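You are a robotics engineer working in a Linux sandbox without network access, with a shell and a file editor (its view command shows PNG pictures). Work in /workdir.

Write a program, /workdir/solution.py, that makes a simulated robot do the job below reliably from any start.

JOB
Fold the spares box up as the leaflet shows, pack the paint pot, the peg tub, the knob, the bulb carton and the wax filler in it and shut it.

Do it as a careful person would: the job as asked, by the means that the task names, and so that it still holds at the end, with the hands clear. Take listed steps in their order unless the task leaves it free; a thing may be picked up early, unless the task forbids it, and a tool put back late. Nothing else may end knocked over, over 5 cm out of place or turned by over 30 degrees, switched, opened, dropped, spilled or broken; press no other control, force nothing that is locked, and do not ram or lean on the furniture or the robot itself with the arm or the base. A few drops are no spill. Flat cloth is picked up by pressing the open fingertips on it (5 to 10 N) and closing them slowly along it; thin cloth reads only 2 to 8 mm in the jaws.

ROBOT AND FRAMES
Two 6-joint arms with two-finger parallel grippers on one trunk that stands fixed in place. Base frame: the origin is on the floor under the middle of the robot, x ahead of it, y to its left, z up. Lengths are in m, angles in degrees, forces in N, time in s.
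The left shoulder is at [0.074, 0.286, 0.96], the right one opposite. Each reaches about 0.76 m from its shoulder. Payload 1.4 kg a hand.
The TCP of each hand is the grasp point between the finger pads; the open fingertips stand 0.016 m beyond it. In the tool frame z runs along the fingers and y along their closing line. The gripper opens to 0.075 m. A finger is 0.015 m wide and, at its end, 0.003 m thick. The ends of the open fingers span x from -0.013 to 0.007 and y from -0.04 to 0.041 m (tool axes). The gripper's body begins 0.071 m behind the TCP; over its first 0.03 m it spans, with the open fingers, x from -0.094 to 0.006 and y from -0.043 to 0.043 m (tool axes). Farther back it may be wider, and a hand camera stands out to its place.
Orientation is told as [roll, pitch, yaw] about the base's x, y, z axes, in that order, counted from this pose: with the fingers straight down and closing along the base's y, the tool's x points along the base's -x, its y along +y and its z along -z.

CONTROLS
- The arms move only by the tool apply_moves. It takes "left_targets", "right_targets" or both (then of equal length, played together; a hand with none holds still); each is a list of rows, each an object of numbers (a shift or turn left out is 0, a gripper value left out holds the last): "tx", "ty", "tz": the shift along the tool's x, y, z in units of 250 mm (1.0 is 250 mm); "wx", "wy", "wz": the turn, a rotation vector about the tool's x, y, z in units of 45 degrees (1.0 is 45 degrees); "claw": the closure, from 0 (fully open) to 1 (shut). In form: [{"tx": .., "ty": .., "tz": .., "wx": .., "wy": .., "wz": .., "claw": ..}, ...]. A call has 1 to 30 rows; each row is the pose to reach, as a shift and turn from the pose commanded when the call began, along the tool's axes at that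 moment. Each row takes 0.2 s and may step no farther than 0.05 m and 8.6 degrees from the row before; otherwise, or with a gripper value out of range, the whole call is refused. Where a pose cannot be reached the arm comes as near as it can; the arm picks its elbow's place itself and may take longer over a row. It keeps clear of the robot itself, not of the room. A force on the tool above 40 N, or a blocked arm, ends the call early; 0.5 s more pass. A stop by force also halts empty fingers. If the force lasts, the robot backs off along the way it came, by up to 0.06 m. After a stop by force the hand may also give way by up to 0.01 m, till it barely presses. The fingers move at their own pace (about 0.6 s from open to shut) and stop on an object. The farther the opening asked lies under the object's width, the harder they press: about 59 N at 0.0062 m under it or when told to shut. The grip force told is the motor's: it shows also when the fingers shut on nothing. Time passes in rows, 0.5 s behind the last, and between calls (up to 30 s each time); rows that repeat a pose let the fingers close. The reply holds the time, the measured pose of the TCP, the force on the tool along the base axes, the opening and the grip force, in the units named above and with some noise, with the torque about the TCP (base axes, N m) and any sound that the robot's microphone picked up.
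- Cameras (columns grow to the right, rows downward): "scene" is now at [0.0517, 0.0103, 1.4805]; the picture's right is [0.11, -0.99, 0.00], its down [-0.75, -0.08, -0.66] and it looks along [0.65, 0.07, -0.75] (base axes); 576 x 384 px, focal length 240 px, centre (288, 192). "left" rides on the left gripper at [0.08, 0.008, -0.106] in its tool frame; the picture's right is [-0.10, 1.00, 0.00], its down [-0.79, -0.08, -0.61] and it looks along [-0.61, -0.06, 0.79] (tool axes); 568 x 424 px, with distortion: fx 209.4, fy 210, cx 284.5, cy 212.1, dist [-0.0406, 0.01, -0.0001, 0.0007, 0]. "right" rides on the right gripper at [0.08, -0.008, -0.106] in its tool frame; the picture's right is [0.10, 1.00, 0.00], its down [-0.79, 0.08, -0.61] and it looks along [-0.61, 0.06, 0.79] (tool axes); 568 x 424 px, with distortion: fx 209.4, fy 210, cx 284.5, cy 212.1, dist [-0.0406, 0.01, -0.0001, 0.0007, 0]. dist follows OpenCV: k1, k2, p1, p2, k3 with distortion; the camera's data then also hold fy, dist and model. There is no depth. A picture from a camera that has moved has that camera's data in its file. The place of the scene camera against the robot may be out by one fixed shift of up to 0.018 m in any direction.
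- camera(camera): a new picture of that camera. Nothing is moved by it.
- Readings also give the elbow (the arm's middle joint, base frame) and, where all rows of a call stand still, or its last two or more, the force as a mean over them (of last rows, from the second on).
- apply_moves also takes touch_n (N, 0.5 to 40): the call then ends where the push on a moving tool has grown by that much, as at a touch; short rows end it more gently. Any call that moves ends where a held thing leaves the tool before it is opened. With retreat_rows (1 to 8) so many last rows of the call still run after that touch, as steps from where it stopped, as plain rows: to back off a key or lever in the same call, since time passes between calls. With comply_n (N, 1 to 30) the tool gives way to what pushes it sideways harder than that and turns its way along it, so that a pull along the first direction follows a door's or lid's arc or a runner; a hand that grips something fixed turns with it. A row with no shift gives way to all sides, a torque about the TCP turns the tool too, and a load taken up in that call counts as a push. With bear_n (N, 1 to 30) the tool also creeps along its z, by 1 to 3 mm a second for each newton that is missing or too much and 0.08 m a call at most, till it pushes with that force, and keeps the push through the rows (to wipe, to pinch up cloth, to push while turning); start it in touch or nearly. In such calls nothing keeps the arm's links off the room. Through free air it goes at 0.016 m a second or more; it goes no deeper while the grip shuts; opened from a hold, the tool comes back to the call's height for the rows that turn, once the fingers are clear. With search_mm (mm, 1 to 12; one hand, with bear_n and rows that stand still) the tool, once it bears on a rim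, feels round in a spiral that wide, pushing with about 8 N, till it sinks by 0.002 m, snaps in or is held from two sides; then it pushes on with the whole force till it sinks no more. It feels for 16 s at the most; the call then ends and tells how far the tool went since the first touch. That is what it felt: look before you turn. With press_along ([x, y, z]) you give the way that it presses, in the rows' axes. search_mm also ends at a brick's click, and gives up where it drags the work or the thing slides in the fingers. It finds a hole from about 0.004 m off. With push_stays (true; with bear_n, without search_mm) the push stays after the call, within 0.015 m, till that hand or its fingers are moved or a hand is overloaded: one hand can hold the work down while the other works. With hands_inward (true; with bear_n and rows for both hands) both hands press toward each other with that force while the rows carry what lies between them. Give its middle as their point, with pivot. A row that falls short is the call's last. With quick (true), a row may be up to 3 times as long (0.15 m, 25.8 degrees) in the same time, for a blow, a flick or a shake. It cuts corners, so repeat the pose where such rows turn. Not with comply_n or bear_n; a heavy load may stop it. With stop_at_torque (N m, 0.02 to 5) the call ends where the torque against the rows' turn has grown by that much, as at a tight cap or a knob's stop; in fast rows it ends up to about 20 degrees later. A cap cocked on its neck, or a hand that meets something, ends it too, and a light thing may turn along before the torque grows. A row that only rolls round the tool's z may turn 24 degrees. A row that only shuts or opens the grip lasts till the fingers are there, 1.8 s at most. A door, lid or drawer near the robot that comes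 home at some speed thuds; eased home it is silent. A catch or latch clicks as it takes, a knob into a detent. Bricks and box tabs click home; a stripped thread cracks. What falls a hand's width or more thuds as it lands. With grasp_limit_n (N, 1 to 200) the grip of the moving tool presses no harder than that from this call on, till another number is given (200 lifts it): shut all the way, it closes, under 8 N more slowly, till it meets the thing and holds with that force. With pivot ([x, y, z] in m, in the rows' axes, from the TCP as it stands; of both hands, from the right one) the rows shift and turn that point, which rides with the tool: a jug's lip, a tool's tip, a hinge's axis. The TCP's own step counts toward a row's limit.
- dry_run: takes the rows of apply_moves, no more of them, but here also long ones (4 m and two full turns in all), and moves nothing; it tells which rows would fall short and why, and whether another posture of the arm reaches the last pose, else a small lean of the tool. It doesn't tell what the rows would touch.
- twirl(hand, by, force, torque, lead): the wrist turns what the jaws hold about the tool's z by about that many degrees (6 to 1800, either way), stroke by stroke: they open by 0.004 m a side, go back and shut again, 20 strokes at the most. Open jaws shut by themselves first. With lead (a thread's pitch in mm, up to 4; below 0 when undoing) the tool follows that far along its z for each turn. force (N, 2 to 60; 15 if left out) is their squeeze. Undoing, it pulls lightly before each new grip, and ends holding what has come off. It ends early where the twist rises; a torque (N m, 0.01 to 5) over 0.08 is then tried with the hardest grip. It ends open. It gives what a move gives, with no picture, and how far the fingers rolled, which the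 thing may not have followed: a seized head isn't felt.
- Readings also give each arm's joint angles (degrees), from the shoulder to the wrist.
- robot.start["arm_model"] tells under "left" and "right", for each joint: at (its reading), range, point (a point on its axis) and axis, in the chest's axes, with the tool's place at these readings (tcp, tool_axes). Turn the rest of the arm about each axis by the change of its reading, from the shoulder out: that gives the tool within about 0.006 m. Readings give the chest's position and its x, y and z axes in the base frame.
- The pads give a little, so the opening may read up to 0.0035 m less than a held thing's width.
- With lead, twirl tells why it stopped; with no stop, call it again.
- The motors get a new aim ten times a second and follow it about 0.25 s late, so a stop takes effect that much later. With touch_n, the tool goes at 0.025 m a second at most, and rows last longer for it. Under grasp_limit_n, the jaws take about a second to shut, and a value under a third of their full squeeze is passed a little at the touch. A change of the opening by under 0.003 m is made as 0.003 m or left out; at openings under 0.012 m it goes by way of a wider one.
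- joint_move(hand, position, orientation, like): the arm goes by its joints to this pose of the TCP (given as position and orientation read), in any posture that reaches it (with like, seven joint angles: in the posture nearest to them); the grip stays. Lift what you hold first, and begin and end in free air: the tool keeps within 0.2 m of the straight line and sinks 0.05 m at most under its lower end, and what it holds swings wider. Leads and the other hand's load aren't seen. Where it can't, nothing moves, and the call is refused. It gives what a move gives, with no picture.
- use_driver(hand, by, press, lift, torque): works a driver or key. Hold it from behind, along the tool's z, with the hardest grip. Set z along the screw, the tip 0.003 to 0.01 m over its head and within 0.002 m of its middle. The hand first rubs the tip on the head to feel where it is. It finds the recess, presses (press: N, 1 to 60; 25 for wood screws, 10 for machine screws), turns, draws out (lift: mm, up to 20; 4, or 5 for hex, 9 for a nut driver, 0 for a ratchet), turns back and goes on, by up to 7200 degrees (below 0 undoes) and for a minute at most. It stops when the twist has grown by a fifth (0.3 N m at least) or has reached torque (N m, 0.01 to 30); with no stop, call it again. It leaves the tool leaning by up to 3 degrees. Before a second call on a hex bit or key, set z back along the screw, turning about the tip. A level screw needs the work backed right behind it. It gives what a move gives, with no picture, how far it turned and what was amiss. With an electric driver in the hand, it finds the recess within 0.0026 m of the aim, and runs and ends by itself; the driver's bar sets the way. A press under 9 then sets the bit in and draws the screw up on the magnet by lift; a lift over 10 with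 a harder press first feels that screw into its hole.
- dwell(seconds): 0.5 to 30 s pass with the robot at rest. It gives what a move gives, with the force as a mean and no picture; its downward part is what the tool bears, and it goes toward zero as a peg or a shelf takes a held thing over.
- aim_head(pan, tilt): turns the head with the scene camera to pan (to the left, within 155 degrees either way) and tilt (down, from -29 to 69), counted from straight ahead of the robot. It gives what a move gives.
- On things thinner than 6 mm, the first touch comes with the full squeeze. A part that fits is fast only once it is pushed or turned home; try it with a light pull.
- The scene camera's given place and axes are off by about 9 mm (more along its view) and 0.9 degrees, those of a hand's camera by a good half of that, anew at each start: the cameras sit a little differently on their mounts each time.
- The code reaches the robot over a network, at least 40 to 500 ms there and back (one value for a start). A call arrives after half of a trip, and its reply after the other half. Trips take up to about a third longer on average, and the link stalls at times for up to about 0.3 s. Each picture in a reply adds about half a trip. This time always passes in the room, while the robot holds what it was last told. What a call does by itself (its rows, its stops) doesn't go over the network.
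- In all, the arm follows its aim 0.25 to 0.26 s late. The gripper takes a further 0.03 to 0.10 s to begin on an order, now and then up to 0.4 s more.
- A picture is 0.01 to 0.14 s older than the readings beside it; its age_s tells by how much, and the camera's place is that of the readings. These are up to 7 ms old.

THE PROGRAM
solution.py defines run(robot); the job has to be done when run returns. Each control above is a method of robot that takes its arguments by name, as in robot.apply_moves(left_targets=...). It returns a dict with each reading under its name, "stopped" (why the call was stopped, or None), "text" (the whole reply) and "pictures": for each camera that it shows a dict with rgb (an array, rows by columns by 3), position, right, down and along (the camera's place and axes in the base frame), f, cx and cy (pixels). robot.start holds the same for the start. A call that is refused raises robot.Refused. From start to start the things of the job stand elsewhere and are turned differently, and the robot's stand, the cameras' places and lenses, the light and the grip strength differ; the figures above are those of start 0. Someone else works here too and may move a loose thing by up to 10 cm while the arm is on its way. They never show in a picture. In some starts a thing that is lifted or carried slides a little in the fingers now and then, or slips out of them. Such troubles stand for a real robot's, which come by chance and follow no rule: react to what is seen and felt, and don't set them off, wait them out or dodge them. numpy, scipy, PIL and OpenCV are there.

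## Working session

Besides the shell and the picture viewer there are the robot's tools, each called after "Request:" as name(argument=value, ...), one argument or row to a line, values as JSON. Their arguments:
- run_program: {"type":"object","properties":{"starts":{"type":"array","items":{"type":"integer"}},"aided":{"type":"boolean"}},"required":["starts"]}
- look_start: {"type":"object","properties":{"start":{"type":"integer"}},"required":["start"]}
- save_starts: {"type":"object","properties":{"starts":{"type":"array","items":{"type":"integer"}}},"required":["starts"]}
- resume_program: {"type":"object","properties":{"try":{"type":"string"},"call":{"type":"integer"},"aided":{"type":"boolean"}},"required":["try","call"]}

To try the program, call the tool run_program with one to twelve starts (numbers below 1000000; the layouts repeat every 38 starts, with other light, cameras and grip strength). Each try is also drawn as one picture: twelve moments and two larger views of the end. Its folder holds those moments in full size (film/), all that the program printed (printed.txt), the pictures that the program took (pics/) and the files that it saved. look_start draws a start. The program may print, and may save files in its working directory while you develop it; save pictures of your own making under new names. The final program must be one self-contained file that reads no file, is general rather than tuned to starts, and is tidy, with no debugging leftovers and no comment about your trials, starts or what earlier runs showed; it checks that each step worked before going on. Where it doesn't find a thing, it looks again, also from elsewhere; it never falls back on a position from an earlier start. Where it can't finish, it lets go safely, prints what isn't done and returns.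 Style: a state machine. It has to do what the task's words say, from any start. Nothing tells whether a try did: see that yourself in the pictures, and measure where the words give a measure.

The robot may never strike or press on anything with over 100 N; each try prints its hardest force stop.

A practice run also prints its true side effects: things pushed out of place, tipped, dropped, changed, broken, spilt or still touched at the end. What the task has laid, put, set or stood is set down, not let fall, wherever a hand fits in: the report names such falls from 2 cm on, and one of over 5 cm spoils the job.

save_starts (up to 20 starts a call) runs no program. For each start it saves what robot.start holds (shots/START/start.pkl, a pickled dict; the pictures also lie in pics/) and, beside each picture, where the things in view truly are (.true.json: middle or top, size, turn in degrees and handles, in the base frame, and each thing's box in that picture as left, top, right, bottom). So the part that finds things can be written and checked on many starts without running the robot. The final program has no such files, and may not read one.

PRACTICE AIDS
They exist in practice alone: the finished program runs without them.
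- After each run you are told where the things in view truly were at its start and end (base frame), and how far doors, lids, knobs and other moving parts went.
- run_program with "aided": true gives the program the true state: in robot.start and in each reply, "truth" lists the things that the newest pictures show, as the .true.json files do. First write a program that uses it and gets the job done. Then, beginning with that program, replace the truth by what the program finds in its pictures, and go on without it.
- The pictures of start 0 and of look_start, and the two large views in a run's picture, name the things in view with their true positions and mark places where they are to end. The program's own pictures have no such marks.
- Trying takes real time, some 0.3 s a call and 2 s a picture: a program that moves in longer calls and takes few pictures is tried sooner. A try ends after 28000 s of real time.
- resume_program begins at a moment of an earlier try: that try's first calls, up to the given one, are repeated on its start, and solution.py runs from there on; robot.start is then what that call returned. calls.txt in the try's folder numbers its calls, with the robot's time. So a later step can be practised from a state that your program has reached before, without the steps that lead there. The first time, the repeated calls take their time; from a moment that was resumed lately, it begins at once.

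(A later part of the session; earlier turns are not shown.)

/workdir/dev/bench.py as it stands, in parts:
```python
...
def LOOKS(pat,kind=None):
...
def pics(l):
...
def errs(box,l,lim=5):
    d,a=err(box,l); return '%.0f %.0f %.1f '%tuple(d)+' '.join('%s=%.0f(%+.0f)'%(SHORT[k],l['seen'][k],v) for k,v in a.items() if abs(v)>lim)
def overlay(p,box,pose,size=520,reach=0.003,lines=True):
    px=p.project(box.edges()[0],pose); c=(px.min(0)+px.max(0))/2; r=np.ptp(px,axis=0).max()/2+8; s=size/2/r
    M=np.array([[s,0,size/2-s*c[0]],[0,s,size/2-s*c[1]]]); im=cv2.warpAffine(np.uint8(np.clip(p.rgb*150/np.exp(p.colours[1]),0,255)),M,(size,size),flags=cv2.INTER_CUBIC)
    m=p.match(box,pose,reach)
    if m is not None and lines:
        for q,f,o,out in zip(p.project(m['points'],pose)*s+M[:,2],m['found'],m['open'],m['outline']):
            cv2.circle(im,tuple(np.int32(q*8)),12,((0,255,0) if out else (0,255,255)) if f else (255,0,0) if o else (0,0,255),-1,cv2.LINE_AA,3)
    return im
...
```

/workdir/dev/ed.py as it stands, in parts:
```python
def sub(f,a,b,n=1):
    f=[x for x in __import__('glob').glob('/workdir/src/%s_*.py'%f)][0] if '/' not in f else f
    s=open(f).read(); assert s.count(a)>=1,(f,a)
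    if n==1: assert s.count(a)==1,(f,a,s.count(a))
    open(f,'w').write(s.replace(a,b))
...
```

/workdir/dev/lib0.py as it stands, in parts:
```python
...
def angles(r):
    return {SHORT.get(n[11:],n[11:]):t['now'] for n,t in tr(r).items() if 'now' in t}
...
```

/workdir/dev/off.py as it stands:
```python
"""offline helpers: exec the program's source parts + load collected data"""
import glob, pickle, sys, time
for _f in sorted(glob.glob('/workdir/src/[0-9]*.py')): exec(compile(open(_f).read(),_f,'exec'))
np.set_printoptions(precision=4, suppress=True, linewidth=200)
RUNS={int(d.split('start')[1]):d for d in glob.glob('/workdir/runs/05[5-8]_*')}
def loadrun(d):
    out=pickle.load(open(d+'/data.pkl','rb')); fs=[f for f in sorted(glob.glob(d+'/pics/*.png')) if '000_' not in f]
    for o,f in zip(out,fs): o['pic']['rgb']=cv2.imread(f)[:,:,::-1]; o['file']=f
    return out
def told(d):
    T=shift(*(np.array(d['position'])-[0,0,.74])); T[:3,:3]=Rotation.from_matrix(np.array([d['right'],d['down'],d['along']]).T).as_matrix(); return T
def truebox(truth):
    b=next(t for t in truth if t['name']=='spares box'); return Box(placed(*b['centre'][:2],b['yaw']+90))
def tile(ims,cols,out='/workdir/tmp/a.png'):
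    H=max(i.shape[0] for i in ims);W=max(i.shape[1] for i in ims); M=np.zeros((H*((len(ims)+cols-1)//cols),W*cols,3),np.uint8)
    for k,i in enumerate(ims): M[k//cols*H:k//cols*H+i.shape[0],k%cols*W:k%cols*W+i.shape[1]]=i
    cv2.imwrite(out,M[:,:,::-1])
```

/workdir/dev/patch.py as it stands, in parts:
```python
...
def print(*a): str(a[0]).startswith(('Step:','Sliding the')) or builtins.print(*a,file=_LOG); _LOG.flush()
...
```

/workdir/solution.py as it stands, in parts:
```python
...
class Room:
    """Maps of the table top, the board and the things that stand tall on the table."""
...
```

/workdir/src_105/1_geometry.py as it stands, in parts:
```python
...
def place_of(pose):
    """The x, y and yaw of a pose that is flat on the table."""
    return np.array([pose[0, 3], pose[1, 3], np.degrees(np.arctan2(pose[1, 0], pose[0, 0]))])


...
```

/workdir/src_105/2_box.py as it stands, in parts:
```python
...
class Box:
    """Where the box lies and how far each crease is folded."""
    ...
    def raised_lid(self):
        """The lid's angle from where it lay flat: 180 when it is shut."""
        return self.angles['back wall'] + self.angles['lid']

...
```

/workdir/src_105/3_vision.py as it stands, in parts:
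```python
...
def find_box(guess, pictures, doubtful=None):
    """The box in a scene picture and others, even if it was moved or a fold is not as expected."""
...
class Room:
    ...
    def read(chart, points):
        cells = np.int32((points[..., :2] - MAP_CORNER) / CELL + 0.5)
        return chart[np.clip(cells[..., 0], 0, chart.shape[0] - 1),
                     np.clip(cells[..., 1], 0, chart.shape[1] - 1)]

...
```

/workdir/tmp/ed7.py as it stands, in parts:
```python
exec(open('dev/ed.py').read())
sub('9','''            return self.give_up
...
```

```bash
cd /workdir; sed -n 1,290p src/3_vision.py; cat dev/bench.py
```

```text
# ---------------------------------------------------------------------------------------------
# Seeing the box
# ---------------------------------------------------------------------------------------------

CARD_WARMTH = 0.1  # log(green / blue) of card above that of the table
EDGE_WIDTH = 3  # pixels on each side of an edge that are compared


def sample(image, pixels):
    pixels = pixels.astype(np.float32).reshape(len(pixels), -1, 2)
    return cv2.remap(image, pixels, None, cv2.INTER_LINEAR, borderMode=cv2.BORDER_REPLICATE)


class Picture:
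    """One picture, with its camera's pose in the work frame."""

    def __init__(self, data, pose, joints=None):
        self.pose, self.joints = pose, joints
        self.focal = np.array([data['f'], data.get('fy', data['f'])])
        self.centre = np.array([data['cx'], data['cy']])
        self.distortion = data.get('dist', [0.0] * 5)
        self.rgb = cv2.GaussianBlur(data['rgb'].astype(np.float32), (0, 0), 0.7)
        red, green, blue = np.moveaxis(np.log(self.rgb + 4), -1, 0)
        self.warmth, self.redness, self.light = green - blue, red - green, (red + green + blue) / 3
        self.colours = self.cardness = self.hidden = None
        self.fingers = np.zeros(self.light.shape, bool)

    def project(self, points, pose=None):
        local = carry(inv(self.pose if pose is None else pose), points)
        x, y = np.moveaxis(local[..., :2] / np.maximum(local[..., 2:], 1e-3), -1, 0)
        k1, k2, p1, p2, k3 = self.distortion
        r = np.minimum(x * x + y * y, 4)
        scale = 1 + r * (k1 + r * (k2 + r * k3))
        bent = np.stack([x * scale + 2 * p1 * x * y + p2 * (r + 2 * x * x),
                         y * scale + p1 * (r + 2 * y * y) + 2 * p2 * x * y], -1)
        return self.centre + self.focal * bent

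    def shows(self, pixels, border=4):
        return ((pixels > border) & (pixels < np.array(self.light.shape[::-1]) - border)).all(-1)

    def silhouette(self, points):
        """The pixels that a convex body covers."""
        corners = cv2.convexHull(np.int32(np.clip(self.project(points), -2000, 2000)))
        return cv2.fillConvexPoly(np.zeros(self.light.shape, np.uint8), corners, 1) > 0

    def sum_over(self, row_sums, points):
        """The sum of an image over a convex body's silhouette, from the sums along its rows."""
        corners = cv2.convexHull(self.project(points).astype(np.float32))[:, 0]
        sides = np.roll(corners, -1, 0) - corners
        along = corners[:, None] + sides[:, None] * (np.arange(8)[:, None] + 0.5) / 8 - [0.5, 0]
        return sample(row_sums, along).mean(1) @ sides[:, 1]

    def card_colours(self, blank):
        """The warmth, brightness and redness of the card, taken from the flat blank."""
        middle = grid(span(-0.12, 0.26, 0.01), span(-0.08, 0.08, 0.01), [0])
        pixels = self.project(carry(blank.pose, middle))
        pixels = pixels[self.shows(pixels)]
        images = self.warmth, self.light, self.redness
        values = np.array([sample(image, pixels) for image in images])
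        return np.median(values[:, values[1] > np.percentile(values[1], 80) - 0.3], 1)

    def set_colours(self, colours):
        """Tell card from table, and mask what is neither. All things look warmer in the shade."""
        self.colours = colours
        shade = np.maximum(colours[1] - self.light, 0)
        cardness = (self.warmth - colours[0]) / CARD_WARMTH + 1 - shade
        self.cardness = np.clip(cardness, 0, 1).astype(np.float32)
        self.hidden = cv2.dilate(np.float32(cv2.blur(cardness, (3, 3)) < -0.95), np.ones((5, 5)))
        return self

    def expected_edges(self, box, pose):
        """The edges of the box that should show: card against table, or lit against shaded.
        Inner corners are left out, as shadows lie along them."""
        points, outward, normals = box.edges()
        eye = pose[:3, 3]
        distance = norm(points - eye, axis=1)
        sight = (points - eye) / distance[:, None]
        tangents = np.cross(outward, normals)
        across = unit(np.cross(sight, tangents))
        across *= np.sign(dot(across, outward) + 1e-9)[:, None]
        corners = points + normals * np.sign(dot(across, normals))[:, None] * CARD / 2
        step = (CARD + 1.5 * distance / self.focal[0])[:, None]
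        behind = box.first_hit(eye, corners + across * step)[0]
        faces, outline = box.frames()[behind], behind < 0
        lit = (np.sign(dot(faces[:, :3, 2], sight)) * faces[:, 2, 2]
               - np.sign(dot(normals, sight)) * normals[:, 2])
        apart = abs(dot(corners - faces[:, :3, 3], faces[:, :3, 2]) - CARD / 2)
        over_beam = points + (eye - points) * np.clip(BEAM_TOP / eye[2], 0, 1)
        visible = (((1 - box.first_hit(eye, points)[1]) * distance < 0.006)
                   & (np.minimum(points[:, 0], over_beam[:, 0]) > BEAM_FRONT + 0.025)
                   & self.shows(self.project(points, pose)) & (sight @ pose[:3, 2] > 0.3))
        keep = visible & (outline | (abs(lit) > 0.35) & (apart > 0.006))
        return (np.where(outline[:, None], corners, points)[keep], tangents[keep], across[keep],
                np.where(outline, 0, np.sign(lit))[keep], BLANK.edge_panels[keep])

    def match(self, box, pose, reach):
        """Look for the expected edges within so many metres of where they should be."""
        points, tangents, across, shading, panels = self.expected_edges(box, pose)
        if not len(points):
            return None
        pixels = self.project(points, pose)
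        slopes = np.stack([self.project(points + 1e-4 * axis, pose) - pixels
                           for axis in (X, Y, Z)], -1) / 1e-4
        normals = unit(np.einsum('nij,nj->ni', slopes, tangents))[:, ::-1] * [1, -1]
        normals *= np.sign(np.einsum('ni,nij,nj->n', normals, slopes, across))[:, None]
        slopes = np.einsum('ni,nij->nj', normals, slopes)
        window = np.clip(reach * norm(slopes, axis=1), 1.5, 30)
        half = int(window.max()) + 2
        steps = np.arange(-half - EDGE_WIDTH, half + EDGE_WIDTH + 1)
        lines = pixels[:, None] + normals[:, None] * steps[:, None]
        values = np.where(shading[:, None] == 0, sample(self.cardness, lines),
                          shading[:, None] * sample(self.light, lines) / 0.3).astype(np.float32)
        kernel = np.r_[[1.0] * EDGE_WIDTH, 0, [-1.0] * EDGE_WIDTH][None] / EDGE_WIDTH
        inner = slice(EDGE_WIDTH, -EDGE_WIDTH)
        hidden = cv2.filter2D(sample(self.hidden, lines), -1, abs(kernel))[:, inner] > 0.01
        response = cv2.filter2D(values, -1, kernel)[:, inner]
        before, peak, after = response[:, :-2], response[:, 1:-1], response[:, 2:]
        found = np.where((peak >= before) & (peak >= after) & ~hidden[:, 1:-1],
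                         np.clip(peak, 0, 1), 0)
        offsets = (np.arange(1 - half, half)
                   + 0.5 * (before - after) / np.minimum(before - 2 * peak + after, -1e-6))
        worth = found * np.exp(-0.5 * (np.clip(offsets, -99, 99) / window[:, None]) ** 2)
        best = np.arange(len(points)), worth.argmax(1)
        return dict(points=points, panels=panels, slopes=slopes, window=window,
                    offsets=offsets[best], found=(found[best] > 0.45) & (worth[best] > 0.05),
                    worth=worth[best], open=~hidden[:, half], outline=shading == 0)


def edge_jacobians(box, eye, match):
    """How the matched edges move in the picture with the box's place, creases and camera."""
    points, slopes = match['points'], match['slopes']
    frames = box.frames()
    axes = np.einsum('pij,pj->pi', frames[:, :3, :3], BLANK.axes)
    pivots = carry(frames, BLANK.pivots[:, None])[:, 0]
    turns = dot(np.cross(axes, points[:, None] - pivots), slopes[:, None])
    of_box = np.c_[slopes[:, :2], np.radians(turns) * BLANK.carried_by[match['panels']]]
    return of_box, -np.c_[slopes, np.cross(points - eye, slopes)]


def nudged(pose, vector):
    """A camera's pose after a small shift and a small turn about its own place."""
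    return shift(*pose[:3, 3]) @ pose_from(vector) @ shift(*-pose[:3, 3]) @ pose


def fit_box(box, pictures, box_slack, camera_slacks, reaches):
    """Fit the box's place and creases, and each camera's pose, to the edges in the pictures.

    The slacks say how far each may be off: x, y, yaw and the creases; each camera's shift and turn.
    Returns the box, the cameras' poses and the information that the edges gave on all of these.
    """
    size = len(box_slack)
    prior = np.diag(np.r_[box_slack, np.repeat(camera_slacks, 3)] ** -2.0)
    change, information = np.zeros(len(prior)), np.zeros_like(prior)

    def state():
        angles = {name: box.angles[name] + by for name, by in zip(BLANK.names[1:], change[3:])}
        poses = [nudged(picture.pose, by)
                 for picture, by in zip(pictures, change[size:].reshape(-1, 6))]
        return Box(placed(*place_of(box.pose) + change[:3]), angles), poses

    for reach in reaches:
        now, poses = state()
        rows, offsets, spreads = [np.zeros((0, len(prior)))], [[]], [[]]
        for k, (picture, pose) in enumerate(zip(pictures, poses)):
            match = picture.match(now, pose, reach)
            if match is None:
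                continue
            row = np.zeros((len(match['points']), len(prior)))
            camera = slice(size + 6 * k, size + 6 * k + 6)
            row[:, :size], row[:, camera] = edge_jacobians(now, pose[:3, 3], match)
            found = match['found']
            rows.append(row[found])
            offsets.append(match['offsets'][found])
            spreads.append(np.maximum(match['window'] / 4, 1 - 0.3 * match['outline'])[found])
        rows, offsets, spreads = map(np.concatenate, (rows, offsets, spreads))
        step = np.zeros(len(prior))
        for _ in range(6):
            weights = 0.5 / (spreads ** 2 + (offsets - rows @ step) ** 2)
            information = rows.T @ (rows * weights[:, None])
            pull = rows.T @ (weights * offsets) - prior @ change
            step = np.linalg.solve(information + prior, pull)
        change += step
    return *state(), information


def agreement(box, pictures, poses, reach=0.002):
    """For each panel, how many of its edge points are borne out, and how many should be."""
    tally = np.zeros((2, len(BLANK.names)))
    for picture, pose in zip(pictures, poses):
        match = picture.match(box, pose, reach)
        if match is not None:
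            seen = match['open']
            tally += [np.bincount(match['panels'][seen], counts[seen], len(BLANK.names))
                      for counts in (np.minimum(match['worth'] / 0.7, 1), np.ones(len(seen)))]
    return tally


OWN_CAMERA, OTHER_CAMERA = (0.0007, 0.002), (0.003, 0.006)  # slack of a camera's shift and turn
CHAINS = [('back wall', 'lid'), ('front wall', 'wall top', 'inner wall')] + [
    (name,) for name in BLANK.names if name.startswith(('left', 'right', 'lid '))]


class Sighting:
    """The box as it suits some pictures best, starting from a guess that is not far off."""

    def __init__(self, guess, pictures, camera_slacks=(OTHER_CAMERA,) * 3, doubt=1.0):
        self.pictures = pictures
        creases = [1e-3 if guess.is_locked(name) else 8 if guess.angles[name] > 3 else 2
                   for name in BLANK.names[1:]]
        reaches = [reach for reach in (0.03, 0.02, 0.012, 0.007) if reach < 0.035 * doubt]
        slack = np.r_[np.array([0.02, 0.02, 6]) * doubt, np.array(creases) * np.sqrt(doubt)]
        self.box, self.poses, _ = fit_box(guess, pictures, slack, camera_slacks,
                                          reaches + [0.004, 0.003])
        self.found, self.expected = agreement(self.box, pictures, self.poses)
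        self.share = self.found.sum() / max(self.expected.sum(), 1)
        self.merit = self.found.sum() - 0.45 * self.expected.sum()

    def belies(self, chain):
        """Whether one of these panels is not seen where it should be."""
        panels = [BLANK.names.index(name) for name in chain]
        return (self.found < 0.62 * self.expected - 2)[panels].any()

    def rescanned(self, chain):
        """The best sighting over all the angles that a chain of creases may have."""
        def merit(box):
            found, expected = agreement(box, self.pictures, self.poses, 0.006 * len(chain)).sum(1)
            return found - 0.45 * expected

        scans = [span(0, 110 if len(chain) == 1 else 92, 3 + 5 * len(chain))] * len(chain)
        guesses = [self.box.changed(dict(zip(chain, angles))) for angles in grid(*scans)]
        guesses.sort(key=merit)
        best = max((Sighting(guess, self.pictures) for guess in guesses[-1 - len(chain):]),
                   key=lambda sighting: sighting.merit)
        return best if best.merit > self.merit + 5 else self


# ---------------------------------------------------------------------------------------------
# The table and what stands on it
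# ---------------------------------------------------------------------------------------------

CELL = 0.005
MAP_CORNER = np.array([0.0, -0.7])
MAP_POINTS = np.stack(np.meshgrid(np.arange(0, 1.0, CELL), np.arange(-0.7, 0.8, CELL), [0.0],
                                  indexing='ij'), -1)[:, :, 0]
WORK_AREA = (abs(MAP_POINTS[..., 0] - 0.45) < 0.25) & (abs(MAP_POINTS[..., 1]) < 0.42)
BOARD_HEIGHT, TALL_HEIGHT = 0.012, 0.27
VIEW_STARTS = 0.22  # nearer than this, the beam hides the table from the scene camera


def from_above(picture, image, height=0.0):
    """An image of this picture as a map of the plane at that height."""
    return sample(image, picture.project(MAP_POINTS + height * Z))


def distance_to(mask):
    """A map of the distance to a region; inside of it, less than zero."""
    outside, inside = (cv2.distanceTransform(np.uint8(part), cv2.DIST_L2, 5)
                       for part in (~mask, mask))
    return np.where(mask, 0.5 - inside, outside - 0.5) * CELL


def opened(mask, size):
    disc = cv2.getStructuringElement(cv2.MORPH_ELLIPSE, (size, size))
    return cv2.morphologyEx(mask.astype(np.uint8), cv2.MORPH_OPEN, disc) > 0


def largest_part(mask):
    count, labels, stats, _ = cv2.connectedComponentsWithStats(mask.astype(np.uint8))
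    return labels == 1 + stats[1:, 4].argmax() if count > 1 else mask


def hull_of(mask):
    filled = np.zeros(mask.shape, np.uint8)
    if mask.any():
        cv2.fillConvexPoly(filled, cv2.convexHull(cv2.findNonZero(mask.astype(np.uint8))), 1)
    return filled > 0


def search_box(picture, box, ignore, yaws):
    """Where on the table the outline of the box, folded as it is, suits the scene picture best."""
    card = from_above(picture, picture.cardness) * ~ignore
    eye, middle, size = picture.pose[:3, 3], box.pose[:2, 3], 80
    found = []
    for yaw in yaws:
        shape = np.zeros((2 * size + 1, 2 * size + 1), np.uint8)
        for frame, corners in zip(box.changed(pose=placed(*middle, yaw)).frames(), BLANK.corners):
            corners = carry(frame, corners)
            on_table = eye[:2] + (corners - eye)[:, :2] * eye[2] / (eye[2] - corners[:, 2:])
            cv2.fillPoly(shape, [np.int32((on_table - middle)[:, ::-1] / CELL + size + 0.5)], 1)
        shape = shape.astype(np.float32)
"""offline looks: LOOKS(run glob, kind) -> list of dicts; pics(l) -> Pictures"""
exec(open('/workdir/dev/off.py').read())
import os
SHORT={'left side':'LS','right side':'RS','left front ear':'LFE','right front ear':'RFE','left back ear':'LBE','right back ear':'RBE','front wall':'FW','wall top':'WT','inner wall':'IW','back wall':'BW','lid':'LID','lid flap':'TK','left lid wing':'LW','right lid wing':'RW'}
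def LOOKS(pat,kind=None):
    out=[]
    for d in sorted(glob.glob('/workdir/runs/'+pat)):
        if not os.path.exists(d+'/looks.pkl'): continue
        n=len(open(d+'/piclist.txt').readlines())
        F=[f for f in sorted(glob.glob(d+'/pics/*.png'),key=lambda f:int(os.path.basename(f).split('_')[0])) if '/000_' not in f][-n:]
        last={}
        for l in pickle.load(open(d+'/looks.pkl','rb')):
            P,A,tilt=l['truth']; last=last|A
            if P is None or tilt>2 or kind and l['kind']!=kind: continue
            l['true']=Box(P,l['before'][1]|A); l['seen']=A; l['name']='%s#%d'%(d.split('/')[-1].replace('start','s'),l['pics'][-1]['call'])
            for p in l['pics']: p['file']=F[p['index']]
            out.append(l)
    return out
def pics(l):
    out=[]
    for p in l['pics']:
        q=Picture(dict(p,rgb=cv2.imread(p['file'])[:,:,::-1]),p['pose']); q.side=p['side']
        if p['side']:
            pose,gap,_=l['hands'][p['side']]
            for way in (1,-1): q.fingers|=q.silhouette(carry(pose,(FINGER_HULL+Y*gap/2)*[1,way,1]))
        out.append(q.set_colours(p['colours']))
    return out
def err(box,l):
    return (place_of(box.pose)-place_of(l['true'].pose))*[1e3,1e3,1],{k:box.angles[k]-v for k,v in l['seen'].items()}
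def errs(box,l,lim=5):
    d,a=err(box,l); return '%.0f %.0f %.1f '%tuple(d)+' '.join('%s=%.0f(%+.0f)'%(SHORT[k],l['seen'][k],v) for k,v in a.items() if abs(v)>lim)
def overlay(p,box,pose,size=520,reach=0.003,lines=True):
    px=p.project(box.edges()[0],pose); c=(px.min(0)+px.max(0))/2; r=np.ptp(px,axis=0).max()/2+8; s=size/2/r
    M=np.array([[s,0,size/2-s*c[0]],[0,s,size/2-s*c[1]]]); im=cv2.warpAffine(np.uint8(np.clip(p.rgb*150/np.exp(p.colours[1]),0,255)),M,(size,size),flags=cv2.INTER_CUBIC)
    m=p.match(box,pose,reach)
    if m is not None and lines:
        for q,f,o,out in zip(p.project(m['points'],pose)*s+M[:,2],m['found'],m['open'],m['outline']):
            cv2.circle(im,tuple(np.int32(q*8)),12,((0,255,0) if out else (0,255,255)) if f else (255,0,0) if o else (0,0,255),-1,cv2.LINE_AA,3)
    return im
def state(run,call):
    import zlib,types,__main__
    S=pickle.loads(zlib.decompress(open('/workdir/runs/%s/state_%03d.pkl'%(run,call),'rb').read()))
    rig=types.SimpleNamespace(**S['rig'],arms={s:Arm(s) for s in (1,-1)})
    for s in rig.arms: rig.arms[s].__dict__.update(S['arms'][s])
    room=Room.__new__(Room); room.__dict__=S['room']
    return S,Planner(rig,room),Box(*S['box'])
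def mapview(room,boxes=(),pic=None,s=4):
    im=np.uint8(np.clip(from_above(pic,pic.rgb),0,255)) if pic else np.full(MAP_POINTS.shape[:2]+(3,),200,np.uint8)
    im=cv2.resize(im,None,fx=s,fy=s); px=lambda P:np.int32(((P[:,:2]-MAP_CORNER)/CELL+.5)[:,::-1]*s)
    for m,c in ((room.board,(255,0,0)),(room.to_tall<0,(0,0,255)),(room.on_table>0,(0,160,0))):
        cv2.drawContours(im,cv2.findContours(cv2.resize(np.uint8(m),None,fx=s,fy=s),0,1)[0],-1,c,1)
    for b in boxes: cv2.polylines(im,[px(carry(f,c)) for f,c in zip(b.frames(),BLANK.corners)],1,(0,0,0))
    return np.ascontiguousarray(im[20*s:170*s,50*s:270*s][::-1,::-1])
```

```bash
cd /workdir; sed -n 290,335p src/3_vision.py; cat > tmp/s1.py <<'E'
exec(open('/workdir/dev/bench.py').read())
L=[l for l in LOOKS('09[0-9]*')+LOOKS('10[0-5]*') if l['kind']=='inspect' and l['before'][1]['back wall']+l['before'][1]['lid']>150]
print(len(L), L[0].keys())
for l in L:
    P=pics(l); s=find_box(Box(*l['before']),P,'lid')
    t=l['true']
    print(l['name'],'true %.0f+%.0f=%.0f'%(t.angles['back wall'],t.angles['lid'],t.raised_lid()),'est %.0f+%.0f=%.0f'%(s.box.angles['back wall'],s.box.angles['lid'],s.box.raised_lid()),'sh %.2f'%s.share,errs(s.box,l,99), 'place %.2f %.2f %.0f'%tuple(place_of(t.pose)))
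E
timeout 550 python3 tmp/s1.py
```

```text
        shape = shape.astype(np.float32)
        scores = cv2.filter2D(card, -1, 1.1 * shape - cv2.GaussianBlur(shape, (0, 0), 3))
        best = np.where(WORK_AREA, scores, -np.inf).argmax()
        found.append((scores.flat[best], *MAP_POINTS.reshape(-1, 3)[best, :2], yaw))
    return box.changed(pose=placed(*max(found)[1:]))


def find_box(guess, pictures, doubtful=None):
    """The box in a scene picture and others, even if it was moved or a fold is not as expected."""
    sighting = Sighting(guess, pictures)
    if sighting.share < 0.75:
        scene, yaw = pictures[0], place_of(guess.pose)[2]
        far = norm(MAP_POINTS - guess.pose[:3, 3], axis=-1) > 0.45
        moved = search_box(scene, guess, far, span(yaw - 60, yaw + 60, 4))
        sighting = max(sighting, Sighting(moved, pictures), key=lambda sighting: sighting.merit)
    for chain in CHAINS:
        if not guess.is_locked(chain[0]) and (doubtful in chain or sighting.belies(chain)):
            sighting = sighting.rescanned(chain)
    return sighting


def search_blank(picture):
    """The flat blank in a first scene picture, whose colours are set on the way."""
    warmth, redness, light = (from_above(picture, image)
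                              for image in (picture.warmth, picture.redness, picture.light))
    bright = WORK_AREA & (light > np.percentile(light[WORK_AREA], 75) - 0.2)
    card = bright & (warmth > np.percentile(warmth[bright], 70))
    picture.set_colours([np.median(image[card]) for image in (warmth, light, redness)])
    board = (redness > picture.colours[2] + 0.04) | (light < picture.colours[1] - 0.3)
    blank = search_box(picture, Box(placed(0.4, 0.0, 0.0)), board, range(-180, 180, 4))
    picture.set_colours(picture.card_colours(blank))
    return blank


def table_looks(picture, box):
    """Maps of what a scene picture shows: bare table, white, brown, and the box."""
    warmth, redness, light = (from_above(picture, image)
                              for image in (picture.warmth, picture.redness, picture.light))
    cardness = (warmth - picture.colours[0]) / CARD_WARMTH + 1
    light, redness = light - picture.colours[1], redness - picture.colours[2]
    in_view = picture.shows(picture.project(MAP_POINTS)) & (MAP_POINTS[..., 0] > VIEW_STARTS)
    on_box = box.first_hit(picture.pose[:3, 3], MAP_POINTS.reshape(-1, 3))[0] >= 0
    return (in_view & (abs(cardness) < 0.55) & (light > -0.55),
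            in_view & (cardness < -0.6) & (light > -0.15),
            in_view & (cardness > 0.3) & (redness > 0.04),
            in_view & (distance_to(on_box.reshape(light.shape)) < 0.014))
10 dict_keys(['kind', 'args', 'before', 'after', 'truth', 'hands', 'pics', 'true', 'seen', 'name'])
097_s109#978 true 89+93=182 est 90+89=179 sh 0.89 -4 -0 0.1  place 0.49 0.20 19
097_s110#861 true 90+93=183 est 91+89=180 sh 0.92 -6 1 -0.2  place 0.51 0.13 31
097_s76#871 true 87+93=180 est 87+91=178 sh 0.84 -4 -1 -0.1  place 0.50 -0.02 -30
097_s80#1149 true 90+92=182 est 89+90=179 sh 0.91 -4 -1 0.3  place 0.48 0.05 -20
097_s85#1056 true 87+93=180 est 91+84=175 sh 0.87 -7 -0 -0.4  place 0.49 0.14 30
097_s86#926 true 87+94=181 est 91+86=177 sh 0.89 -5 0 0.1  place 0.50 0.14 31
097_s87#972 true 88+94=182 est 87+92=178 sh 0.91 -3 -0 -0.3  place 0.45 0.11 40
097_s89#1066 true 87+86=172 est 87+86=172 sh 0.88 -4 -1 0.2  place 0.50 0.04 -23
101_s128#865 true 87+89=176 est 87+89=176 sh 0.83 -4 -1 -0.2  place 0.49 0.03 -22
105_s177#939 true 87+87=173 est 88+87=174 sh 0.86 -3 3 -0.2  place 0.49 0.02 -21
```

```bash
cd /workdir; cat > tmp/s1.py <<'E'
exec(open('/workdir/dev/bench.py').read())
L=[l for l in LOOKS('09[0-9]*')+LOOKS('10[0-5]*') if l['before'][1]['back wall']+l['before'][1]['lid']>158]
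for l in L:
    if l['kind']=='inspect': continue
    t=l['true']; b=Box(*l['before']); a=Box(*l['after'])
    print(l['name'],l['kind'],'true %.0f+%.0f=%.0f'%(t.angles['back wall'],t.angles['lid'],t.raised_lid()),'before %.0f after %.0f'%(b.raised_lid(),a.raised_lid()),errs(a,l,99))
E
timeout 550 python3 tmp/s1.py; ls runs | grep -E '^(09[6-9]|10[0-5])' | tr '\n' ' '; grep -n "looks" dev/*.py dev/build | head; dev/lg 104_start174 | tail -40 | cut -c1-220
```

```text
097_s89#1069 look true 87+86=172 before 172 after 173 -3 1 0.5 
102_s128#870 look true 87+89=176 before 181 after 175 -1 -3 -0.2 
102_s128#884 look true 88+95=183 before 175 after 177 -1 -3 -0.0 
105_s177#942 look true 87+87=173 before 174 after 173 0 5 0.1 
096_start43 097_start106 097_start109 097_start110 097_start76 097_start77 097_start80 097_start82 097_start84 097_start85 097_start86 097_start87 097_start89 098_start77 099_start82 100_start128 100_start130 100_start131 100_start132 100_start133 100_start134 100_start135 100_start136 100_start139 100_start141 100_start142 100_start143 101_start128 102_start128 103_start128 104_start168 104_start169 104_start170 104_start171 104_start172 104_start173 104_start174 104_start177 104_start179 104_start180 104_start181 104_start183 105_start177 dev/bench.py:1:"""offline looks: LOOKS(run glob, kind) -> list of dicts; pics(l) -> Pictures"""
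dev/bench.py:8:        if not os.path.exists(d+'/looks.pkl'): continue
dev/bench.py:12:        for l in pickle.load(open(d+'/looks.pkl','rb')):
dev/patch.py:6:class D: pics=0; n=0; truth={}; G=None; looks=[]; job=None; last={}; t=0
dev/patch.py:55:        D.looks.append(dict(kind=name,args=a,before=(before.pose,before.angles),after=(self.box.pose,self.box.angles),truth=(P,A,tilt),hands={s:(self.rig.pose(s),self.rig.gap(s),self.rig.joints(s)) for s in (1,-1)},
dev/patch.py:57:        pickle.dump(D.looks,open('looks.pkl','wb'))
 inspect #791 (0.386 0.163 23.3)  
== pack #791 t=1851
  wax filler R room 20 worth 40 head -45 tilt 38 -8 (0.675 -0.073 90.2) -> (-0.159 -0.153 81.7)
 inspect #813 (0.386 0.163 23.4)  
== pack #813 t=1898
  wax filler L room 18 worth 46 head -180 tilt 10 -10 (0.300 -0.029 111.2) -> (-0.031 -0.040 -90.0)
 look #824 (0.388 0.162 23.7)  
 inspect #836 (0.386 0.164 23.5)  
  choose room 16 (0.443 0.108 44) 1 25 20
 look #839 (0.388 0.162 23.3) LW=92 
 inspect #852 (0.440 0.115 44.6) LW=88 RBE=87 
== shutting #852 t=1987 (0.440 0.115 44.6) 1 25 20
 look #856 (0.439 0.114 44.7)  
 look #860 (0.439 0.111 43.8)  
 look #886 (0.444 0.110 42.6) TK=71 
 look #905 (0.449 0.100 40.3) TK=67 
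 inspect #938 (0.457 0.108 42.0) LID=83 
  choose room 28 (0.457 0.127 40) 1 0 10
 look #941 (0.459 0.105 42.2) LID=91 
 inspect #954 (0.460 0.112 39.2) LID=82 
== pressing #954 t=2182 (0.460 0.112 39.2) 1 0 10
 look #957 (0.462 0.107 39.5) LID=87 
 inspect #973 (0.460 0.113 39.3) LID=82 
== pressing #973 t=2236 (0.460 0.113 39.3) 1 0 25
 look #976 (0.463 0.105 39.4) BW=87 LID=90 
 inspect #992 (0.460 0.112 39.3) LID=82 
== pressing #992 t=2293 (0.460 0.112 39.3) 1 8 10
 look #995 (0.462 0.107 39.5) LID=87 
 inspect #1011 (0.459 0.113 39.3) LID=83 
  choose room 28 (0.382 0.108 40) -1 0 10
 look #1014 (0.461 0.107 39.5)  
 inspect #1027 (0.396 0.106 40.9)  
== pressing #1027 t=2388 (0.396 0.106 40.9) -1 0 10
 look #1030 (0.399 0.103 41.1) LID=89 
 inspect #1046 (0.399 0.107 40.7) BW=84 LID=86 
== pressing #1046 t=2444 (0.399 0.107 40.7) -1 0 25
 look #1049 (0.400 0.102 41.2) BW=88 
 inspect #1065 (0.399 0.108 40.7) BW=84 
Done: the box is folded, packed and shut.
END #1065 t=2502 cpu=144
```

```bash
cd /workdir; cat > tmp/s2.py <<'E'
exec(open('/workdir/dev/bench.py').read())
l=[l for l in LOOKS('097_start85') if l['kind']=='inspect'][-1]
P=pics(l); s=find_box(Box(*l['before']),P,'lid')
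print(l['true'].angles, s.box.angles)
cv2.imwrite('tmp/a.png',np.vstack([np.hstack([overlay(p,s.box,q) for p,q in zip(P,s.poses)]),np.hstack([overlay(p,l['true'],p.pose) for p in P])])[:,:,::-1])
E
python3 tmp/s2.py
```

```text
{'floor': 0.0, 'front wall': 89.5, 'wall top': 80.4, 'inner wall': 98.6, 'back wall': 87.3, 'lid': 93.2, 'lid flap': 86.4, 'left side': 89.6, 'left front ear': np.float64(89.99998648532045), 'left back ear': 90, 'left lid wing': 87.7, 'right side': 89.6, 'right front ear': np.float64(89.99998304388002), 'right back ear': 90, 'right lid wing': 87.7} {'floor': 0.0, 'front wall': np.float64(89.99996061644786), 'wall top': np.float64(78.99999665403449), 'inner wall': np.float64(100.50000046972465), 'back wall': np.float64(90.8590241059315), 'lid': np.float64(83.90957643848807), 'lid flap': np.float64(87.99999986322165), 'left side': np.float64(89.00000039033753), 'left front ear': np.float64(89.99998610310222), 'left back ear': np.float64(89.99999945877892), 'left lid wing': np.float64(87.9999999202224), 'right side': np.float64(89.00004395393435), 'right front ear': np.float64(89.99998277374128), 'right back ear': np.float64(89.99999943828924), 'right lid wing': np.float64(87.99999997419492)}
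```

View /workdir/tmp/a.png

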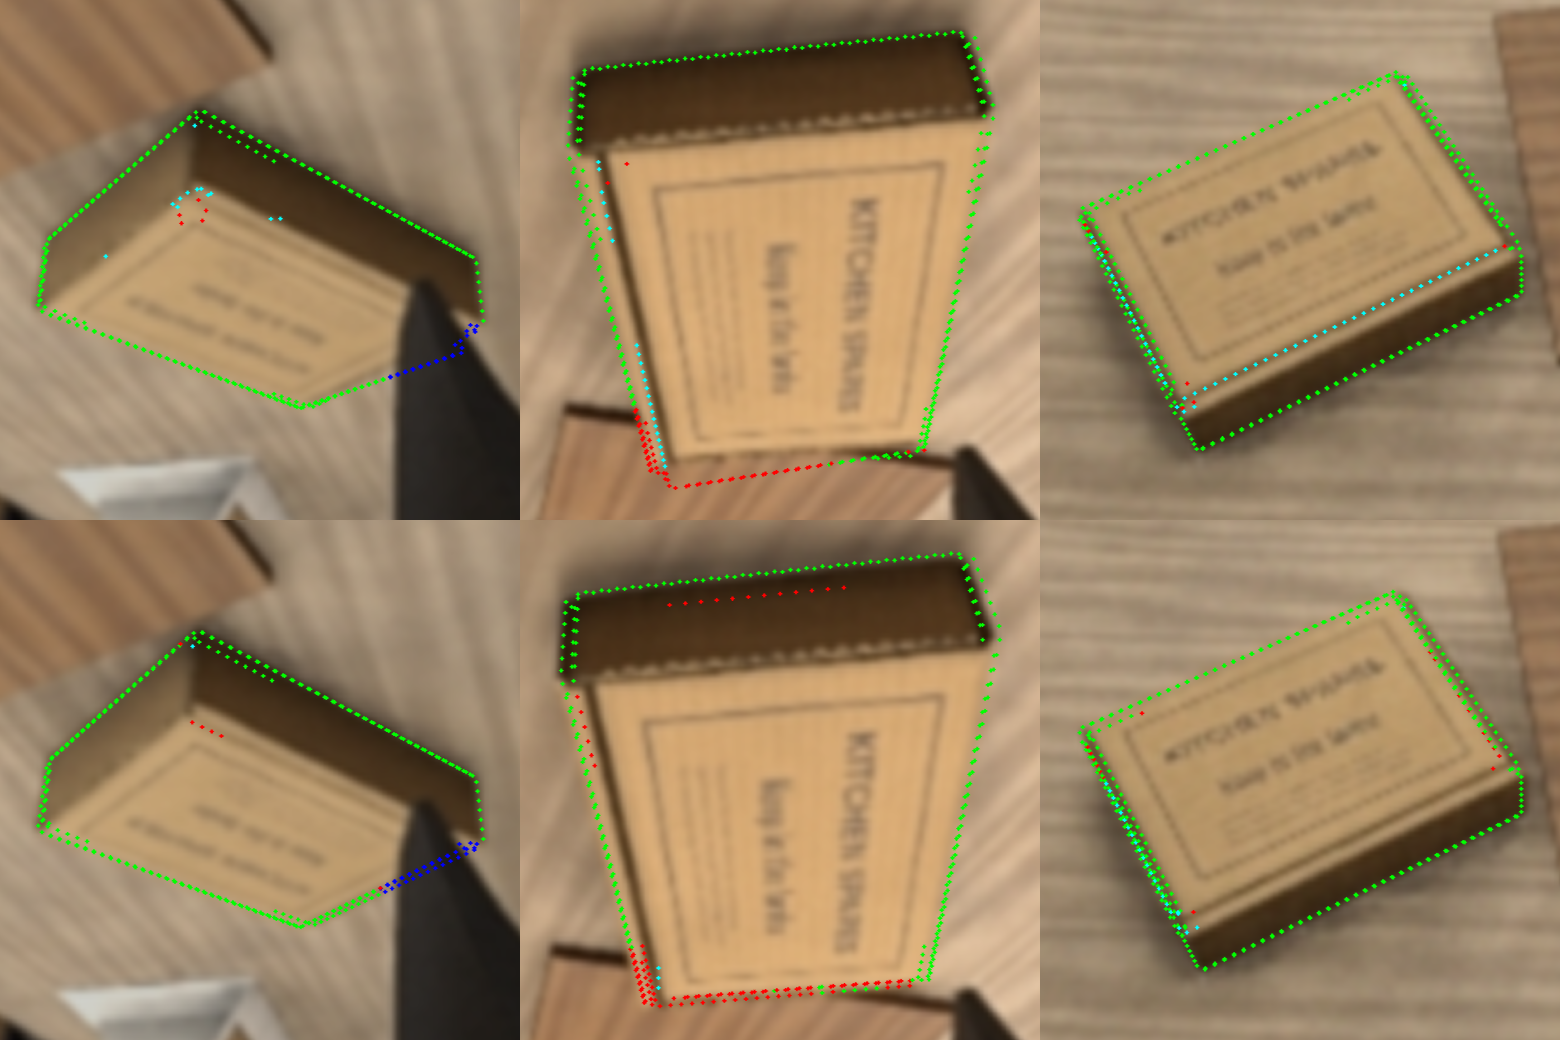

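```bash
cd /workdir; sed -n 336,392p src/3_vision.py; grep -n "def picture" -A22 src/4_rig.py; cat tmp/e5.py | head -40; ls runs/097_start85 | head -20; ls runs/104_start174 | head; nproc
```

```text
def parts_with(mask, marks):
    """The connected parts of a mask that hold many marks, the one with the most first."""
    count, labels = cv2.connectedComponents(mask.astype(np.uint8))
    marked = np.bincount(labels.ravel(), (marks & mask).ravel(), count)
    return [labels == k for k in np.argsort(-marked) if marked[k] > 200]


class Room:
    """Maps of the table top, the board and the things that stand tall on the table."""

    def __init__(self, picture, blank):
        wood, _, _, card = table_looks(picture, blank)
        free = largest_part(opened(wood | card, 5))
        top = hull_of(opened(free & wood, 5) | in_box(blank, MAP_POINTS))
        first_row = int(VIEW_STARTS / CELL) + 2
        top[:first_row] = top[first_row]
        self.on_table = -distance_to(top)
        self.board, self.tall = np.zeros((2,) + top.shape, bool)
        self.spares = {}  # the poses of those that are not in the box
        self.update(picture, blank)

    def update(self, picture, box):
        """Map the things on the table anew. What the box hides is taken to be as it was."""
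        wood, white, brown, hidden = table_looks(picture, box)
        white = np.where(hidden, self.tall, white & (self.on_table > -0.15))
        brown = np.where(hidden, self.board, brown) & (self.on_table > 0)
        bare = largest_part(opened(np.where(hidden, ~self.board & ~self.tall, wood), 5))
        things = (self.on_table > 0) & ~bare & (MAP_POINTS[..., 0] > VIEW_STARTS)
        boards = parts_with(opened(things, 5), brown)
        self.board = hull_of(boards[0]) if boards else self.board
        self.to_board = distance_to(self.board)
        parts = parts_with(opened((things | white) & (self.to_board > 0.03), 7), white)
        self.tall = np.any([hull_of(part) for part in parts], 0) if parts else self.tall
        self.to_tall = distance_to(self.tall)

    @staticmethod
    def read(chart, points):
        cells = np.int32((points[..., :2] - MAP_CORNER) / CELL + 0.5)
        return chart[np.clip(cells[..., 0], 0, chart.shape[0] - 1),
                     np.clip(cells[..., 1], 0, chart.shape[1] - 1)]

    def from_tall(self, middles, radii):
        """How far balls (..., balls, 3) are from what stands tall."""
        apart = np.maximum(self.read(self.to_tall, middles), middles[..., 2] - TALL_HEIGHT)
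        return (apart - radii).min(-1)

    def clearance(self, middles, radii):
        """The same, and from the board and the spares."""
        board = np.maximum(self.read(self.to_board, middles), middles[..., 2] - BOARD_HEIGHT)
        apart = np.minimum((board - radii).min(-1), self.from_tall(middles, radii))
        for name, pose in self.spares.items():
            apart = np.minimum(apart, SPARES[name].clearance(pose, middles, radii))
        return apart


172:    def picture(self, side=None):
173-        """A picture from a hand's camera, or from the scene camera."""
174-        name = self.arms[side].name if side else 'scene'
175-        data = self.robot.camera(camera=name)['pictures'][name]
176-        if side:
177-            joints = self.arms[side].solve(told_pose(data) @ inv(self.camera_seats[side]))[0]
178-            picture = Picture(data, self.camera_pose(side, joints), joints)
179-            hand = self.arms[side].true_pose(joints)
180-            for way in (1, -1):
181-                finger = (FINGER_HULL + Y * self.gap(side) / 2) * [1, way, 1]
182-                picture.fingers |= picture.silhouette(carry(hand, finger))
183-        else:
184-            picture = Picture(data, told_pose(data) @ self.scene_error)
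185-        return picture.set_colours(self.colours[side]) if side in self.colours else picture
186-
187-
188-# ---------------------------------------------------------------------------------------------
189-# Calibration: the flat blank serves as the target
190-# ---------------------------------------------------------------------------------------------
191-
192-FIXED_CREASES = [1e-3] * (len(BLANK.names) - 1)
193-
194-
exec(open('tmp/e1.py').read().split("\nif __name__")[0])
def st_before(run,c):
    ns=sorted(int(f.split('_')[-1][:-4]) for f in glob.glob('runs/%s/state_*.pkl'%run)); return state(run,max(n for n in ns if n<=c))
if __name__=='__main__':
    rows=[]
    for run,c in (('104_start171',750),('104_start171',752),('104_start171',759),('104_start177',976),('104_start177',980),('104_start183',797),('104_start183',799),('104_start177',974)):
        S=st_before(run,c); P=load(run); c=min(P,key=lambda k:abs(k-c)); p=mkpic(S,*P[c]); im=np.uint8(p.rgb[:,:,::-1]); m=np.uint8(np.dstack([SPARES['peg tub'].coloured(p)]*3)*255)
        rows.append(np.hstack([cv2.resize(i,(400,290)) for i in (im,m)]))
    cv2.imwrite('tmp/a.png',np.hstack([np.vstack(rows[:4]),np.vstack(rows[4:])]))
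calls.txt
film
film.png
log.txt
looks.pkl
moves.pkl
piclist.txt
pics
printed.txt
solution.py
state_040.pkl
state_047.pkl
state_062.pkl
state_069.pkl
state_083.pkl
state_090.pkl
state_1049.pkl
state_118.pkl
state_125.pkl
state_156.pkl
calls.txt
film
film.png
log.txt
looks.pkl
moves.pkl
piclist.txt
pics
printed.txt
solution.py
2
```

```bash
cd /workdir; cp -r src src_106; cp solution.py solution_106.py; python3 - <<'E'
exec(open('dev/ed.py').read())
sub('3_',"""        self.colours = self.cardness = self.hidden = None
""","""        self.colours = self.cardness = self.hidden = self.to_board = None
""")
sub('3_',"""        Inner corners are left out, as shadows lie along them.\"\"\"""","""        Left out are inner corners, where shadows lie, and card against the board, which is brown.\"\"\"""")
sub('3_',"""        keep = visible & (outline | (abs(lit) > 0.35) & (apart > 0.006))
""","""        if self.to_board is not None:
            backdrop = points - sight * points[:, 2:] / np.minimum(sight[:, 2:], -0.05)
            visible &= ~outline | (Room.read(self.to_board, backdrop) > BOARD_MARGIN)
        keep = visible & (outline | (abs(lit) > 0.35) & (apart > 0.006))
""")
sub('3_',"""EDGE_WIDTH = 3""","""BOARD_MARGIN = 0.01
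EDGE_WIDTH = 3""")
E
cat dev/ed.py; cat dev/off.py | head -20; grep -n "to_board is" src/*
```

```text
def sub(f,a,b,n=1):
    f=[x for x in __import__('glob').glob('/workdir/src/%s_*.py'%f)][0] if '/' not in f else f
    s=open(f).read(); assert s.count(a)>=1,(f,a)
    if n==1: assert s.count(a)==1,(f,a,s.count(a))
    open(f,'w').write(s.replace(a,b))
def between(f,a,b,new):
    f=[x for x in __import__('glob').glob('/workdir/src/%s_*.py'%f)][0] if '/' not in f else f
    s=open(f).read(); assert s.count(a)==1,(f,a,s.count(a)); i=s.index(a); j=s.index(b,i+1) if b else len(s)
    open(f,'w').write(s[:i]+new+s[j:])
"""offline helpers: exec the program's source parts + load collected data"""
import glob, pickle, sys, time
for _f in sorted(glob.glob('/workdir/src/[0-9]*.py')): exec(compile(open(_f).read(),_f,'exec'))
np.set_printoptions(precision=4, suppress=True, linewidth=200)
RUNS={int(d.split('start')[1]):d for d in glob.glob('/workdir/runs/05[5-8]_*')}
def loadrun(d):
    out=pickle.load(open(d+'/data.pkl','rb')); fs=[f for f in sorted(glob.glob(d+'/pics/*.png')) if '000_' not in f]
    for o,f in zip(out,fs): o['pic']['rgb']=cv2.imread(f)[:,:,::-1]; o['file']=f
    return out
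def told(d):
    T=shift(*(np.array(d['position'])-[0,0,.74])); T[:3,:3]=Rotation.from_matrix(np.array([d['right'],d['down'],d['along']]).T).as_matrix(); return T
def truebox(truth):
    b=next(t for t in truth if t['name']=='spares box'); return Box(placed(*b['centre'][:2],b['yaw']+90))
def tile(ims,cols,out='/workdir/tmp/a.png'):
    H=max(i.shape[0] for i in ims);W=max(i.shape[1] for i in ims); M=np.zeros((H*((len(ims)+cols-1)//cols),W*cols,3),np.uint8)
    for k,i in enumerate(ims): M[k//cols*H:k//cols*H+i.shape[0],k%cols*W:k%cols*W+i.shape[1]]=i
    cv2.imwrite(out,M[:,:,::-1])Traceback (most recent call last):
  File "<stdin>", line 2, in <module>
  File "<string>", line 2, in sub
IndexError: list index out of range
```

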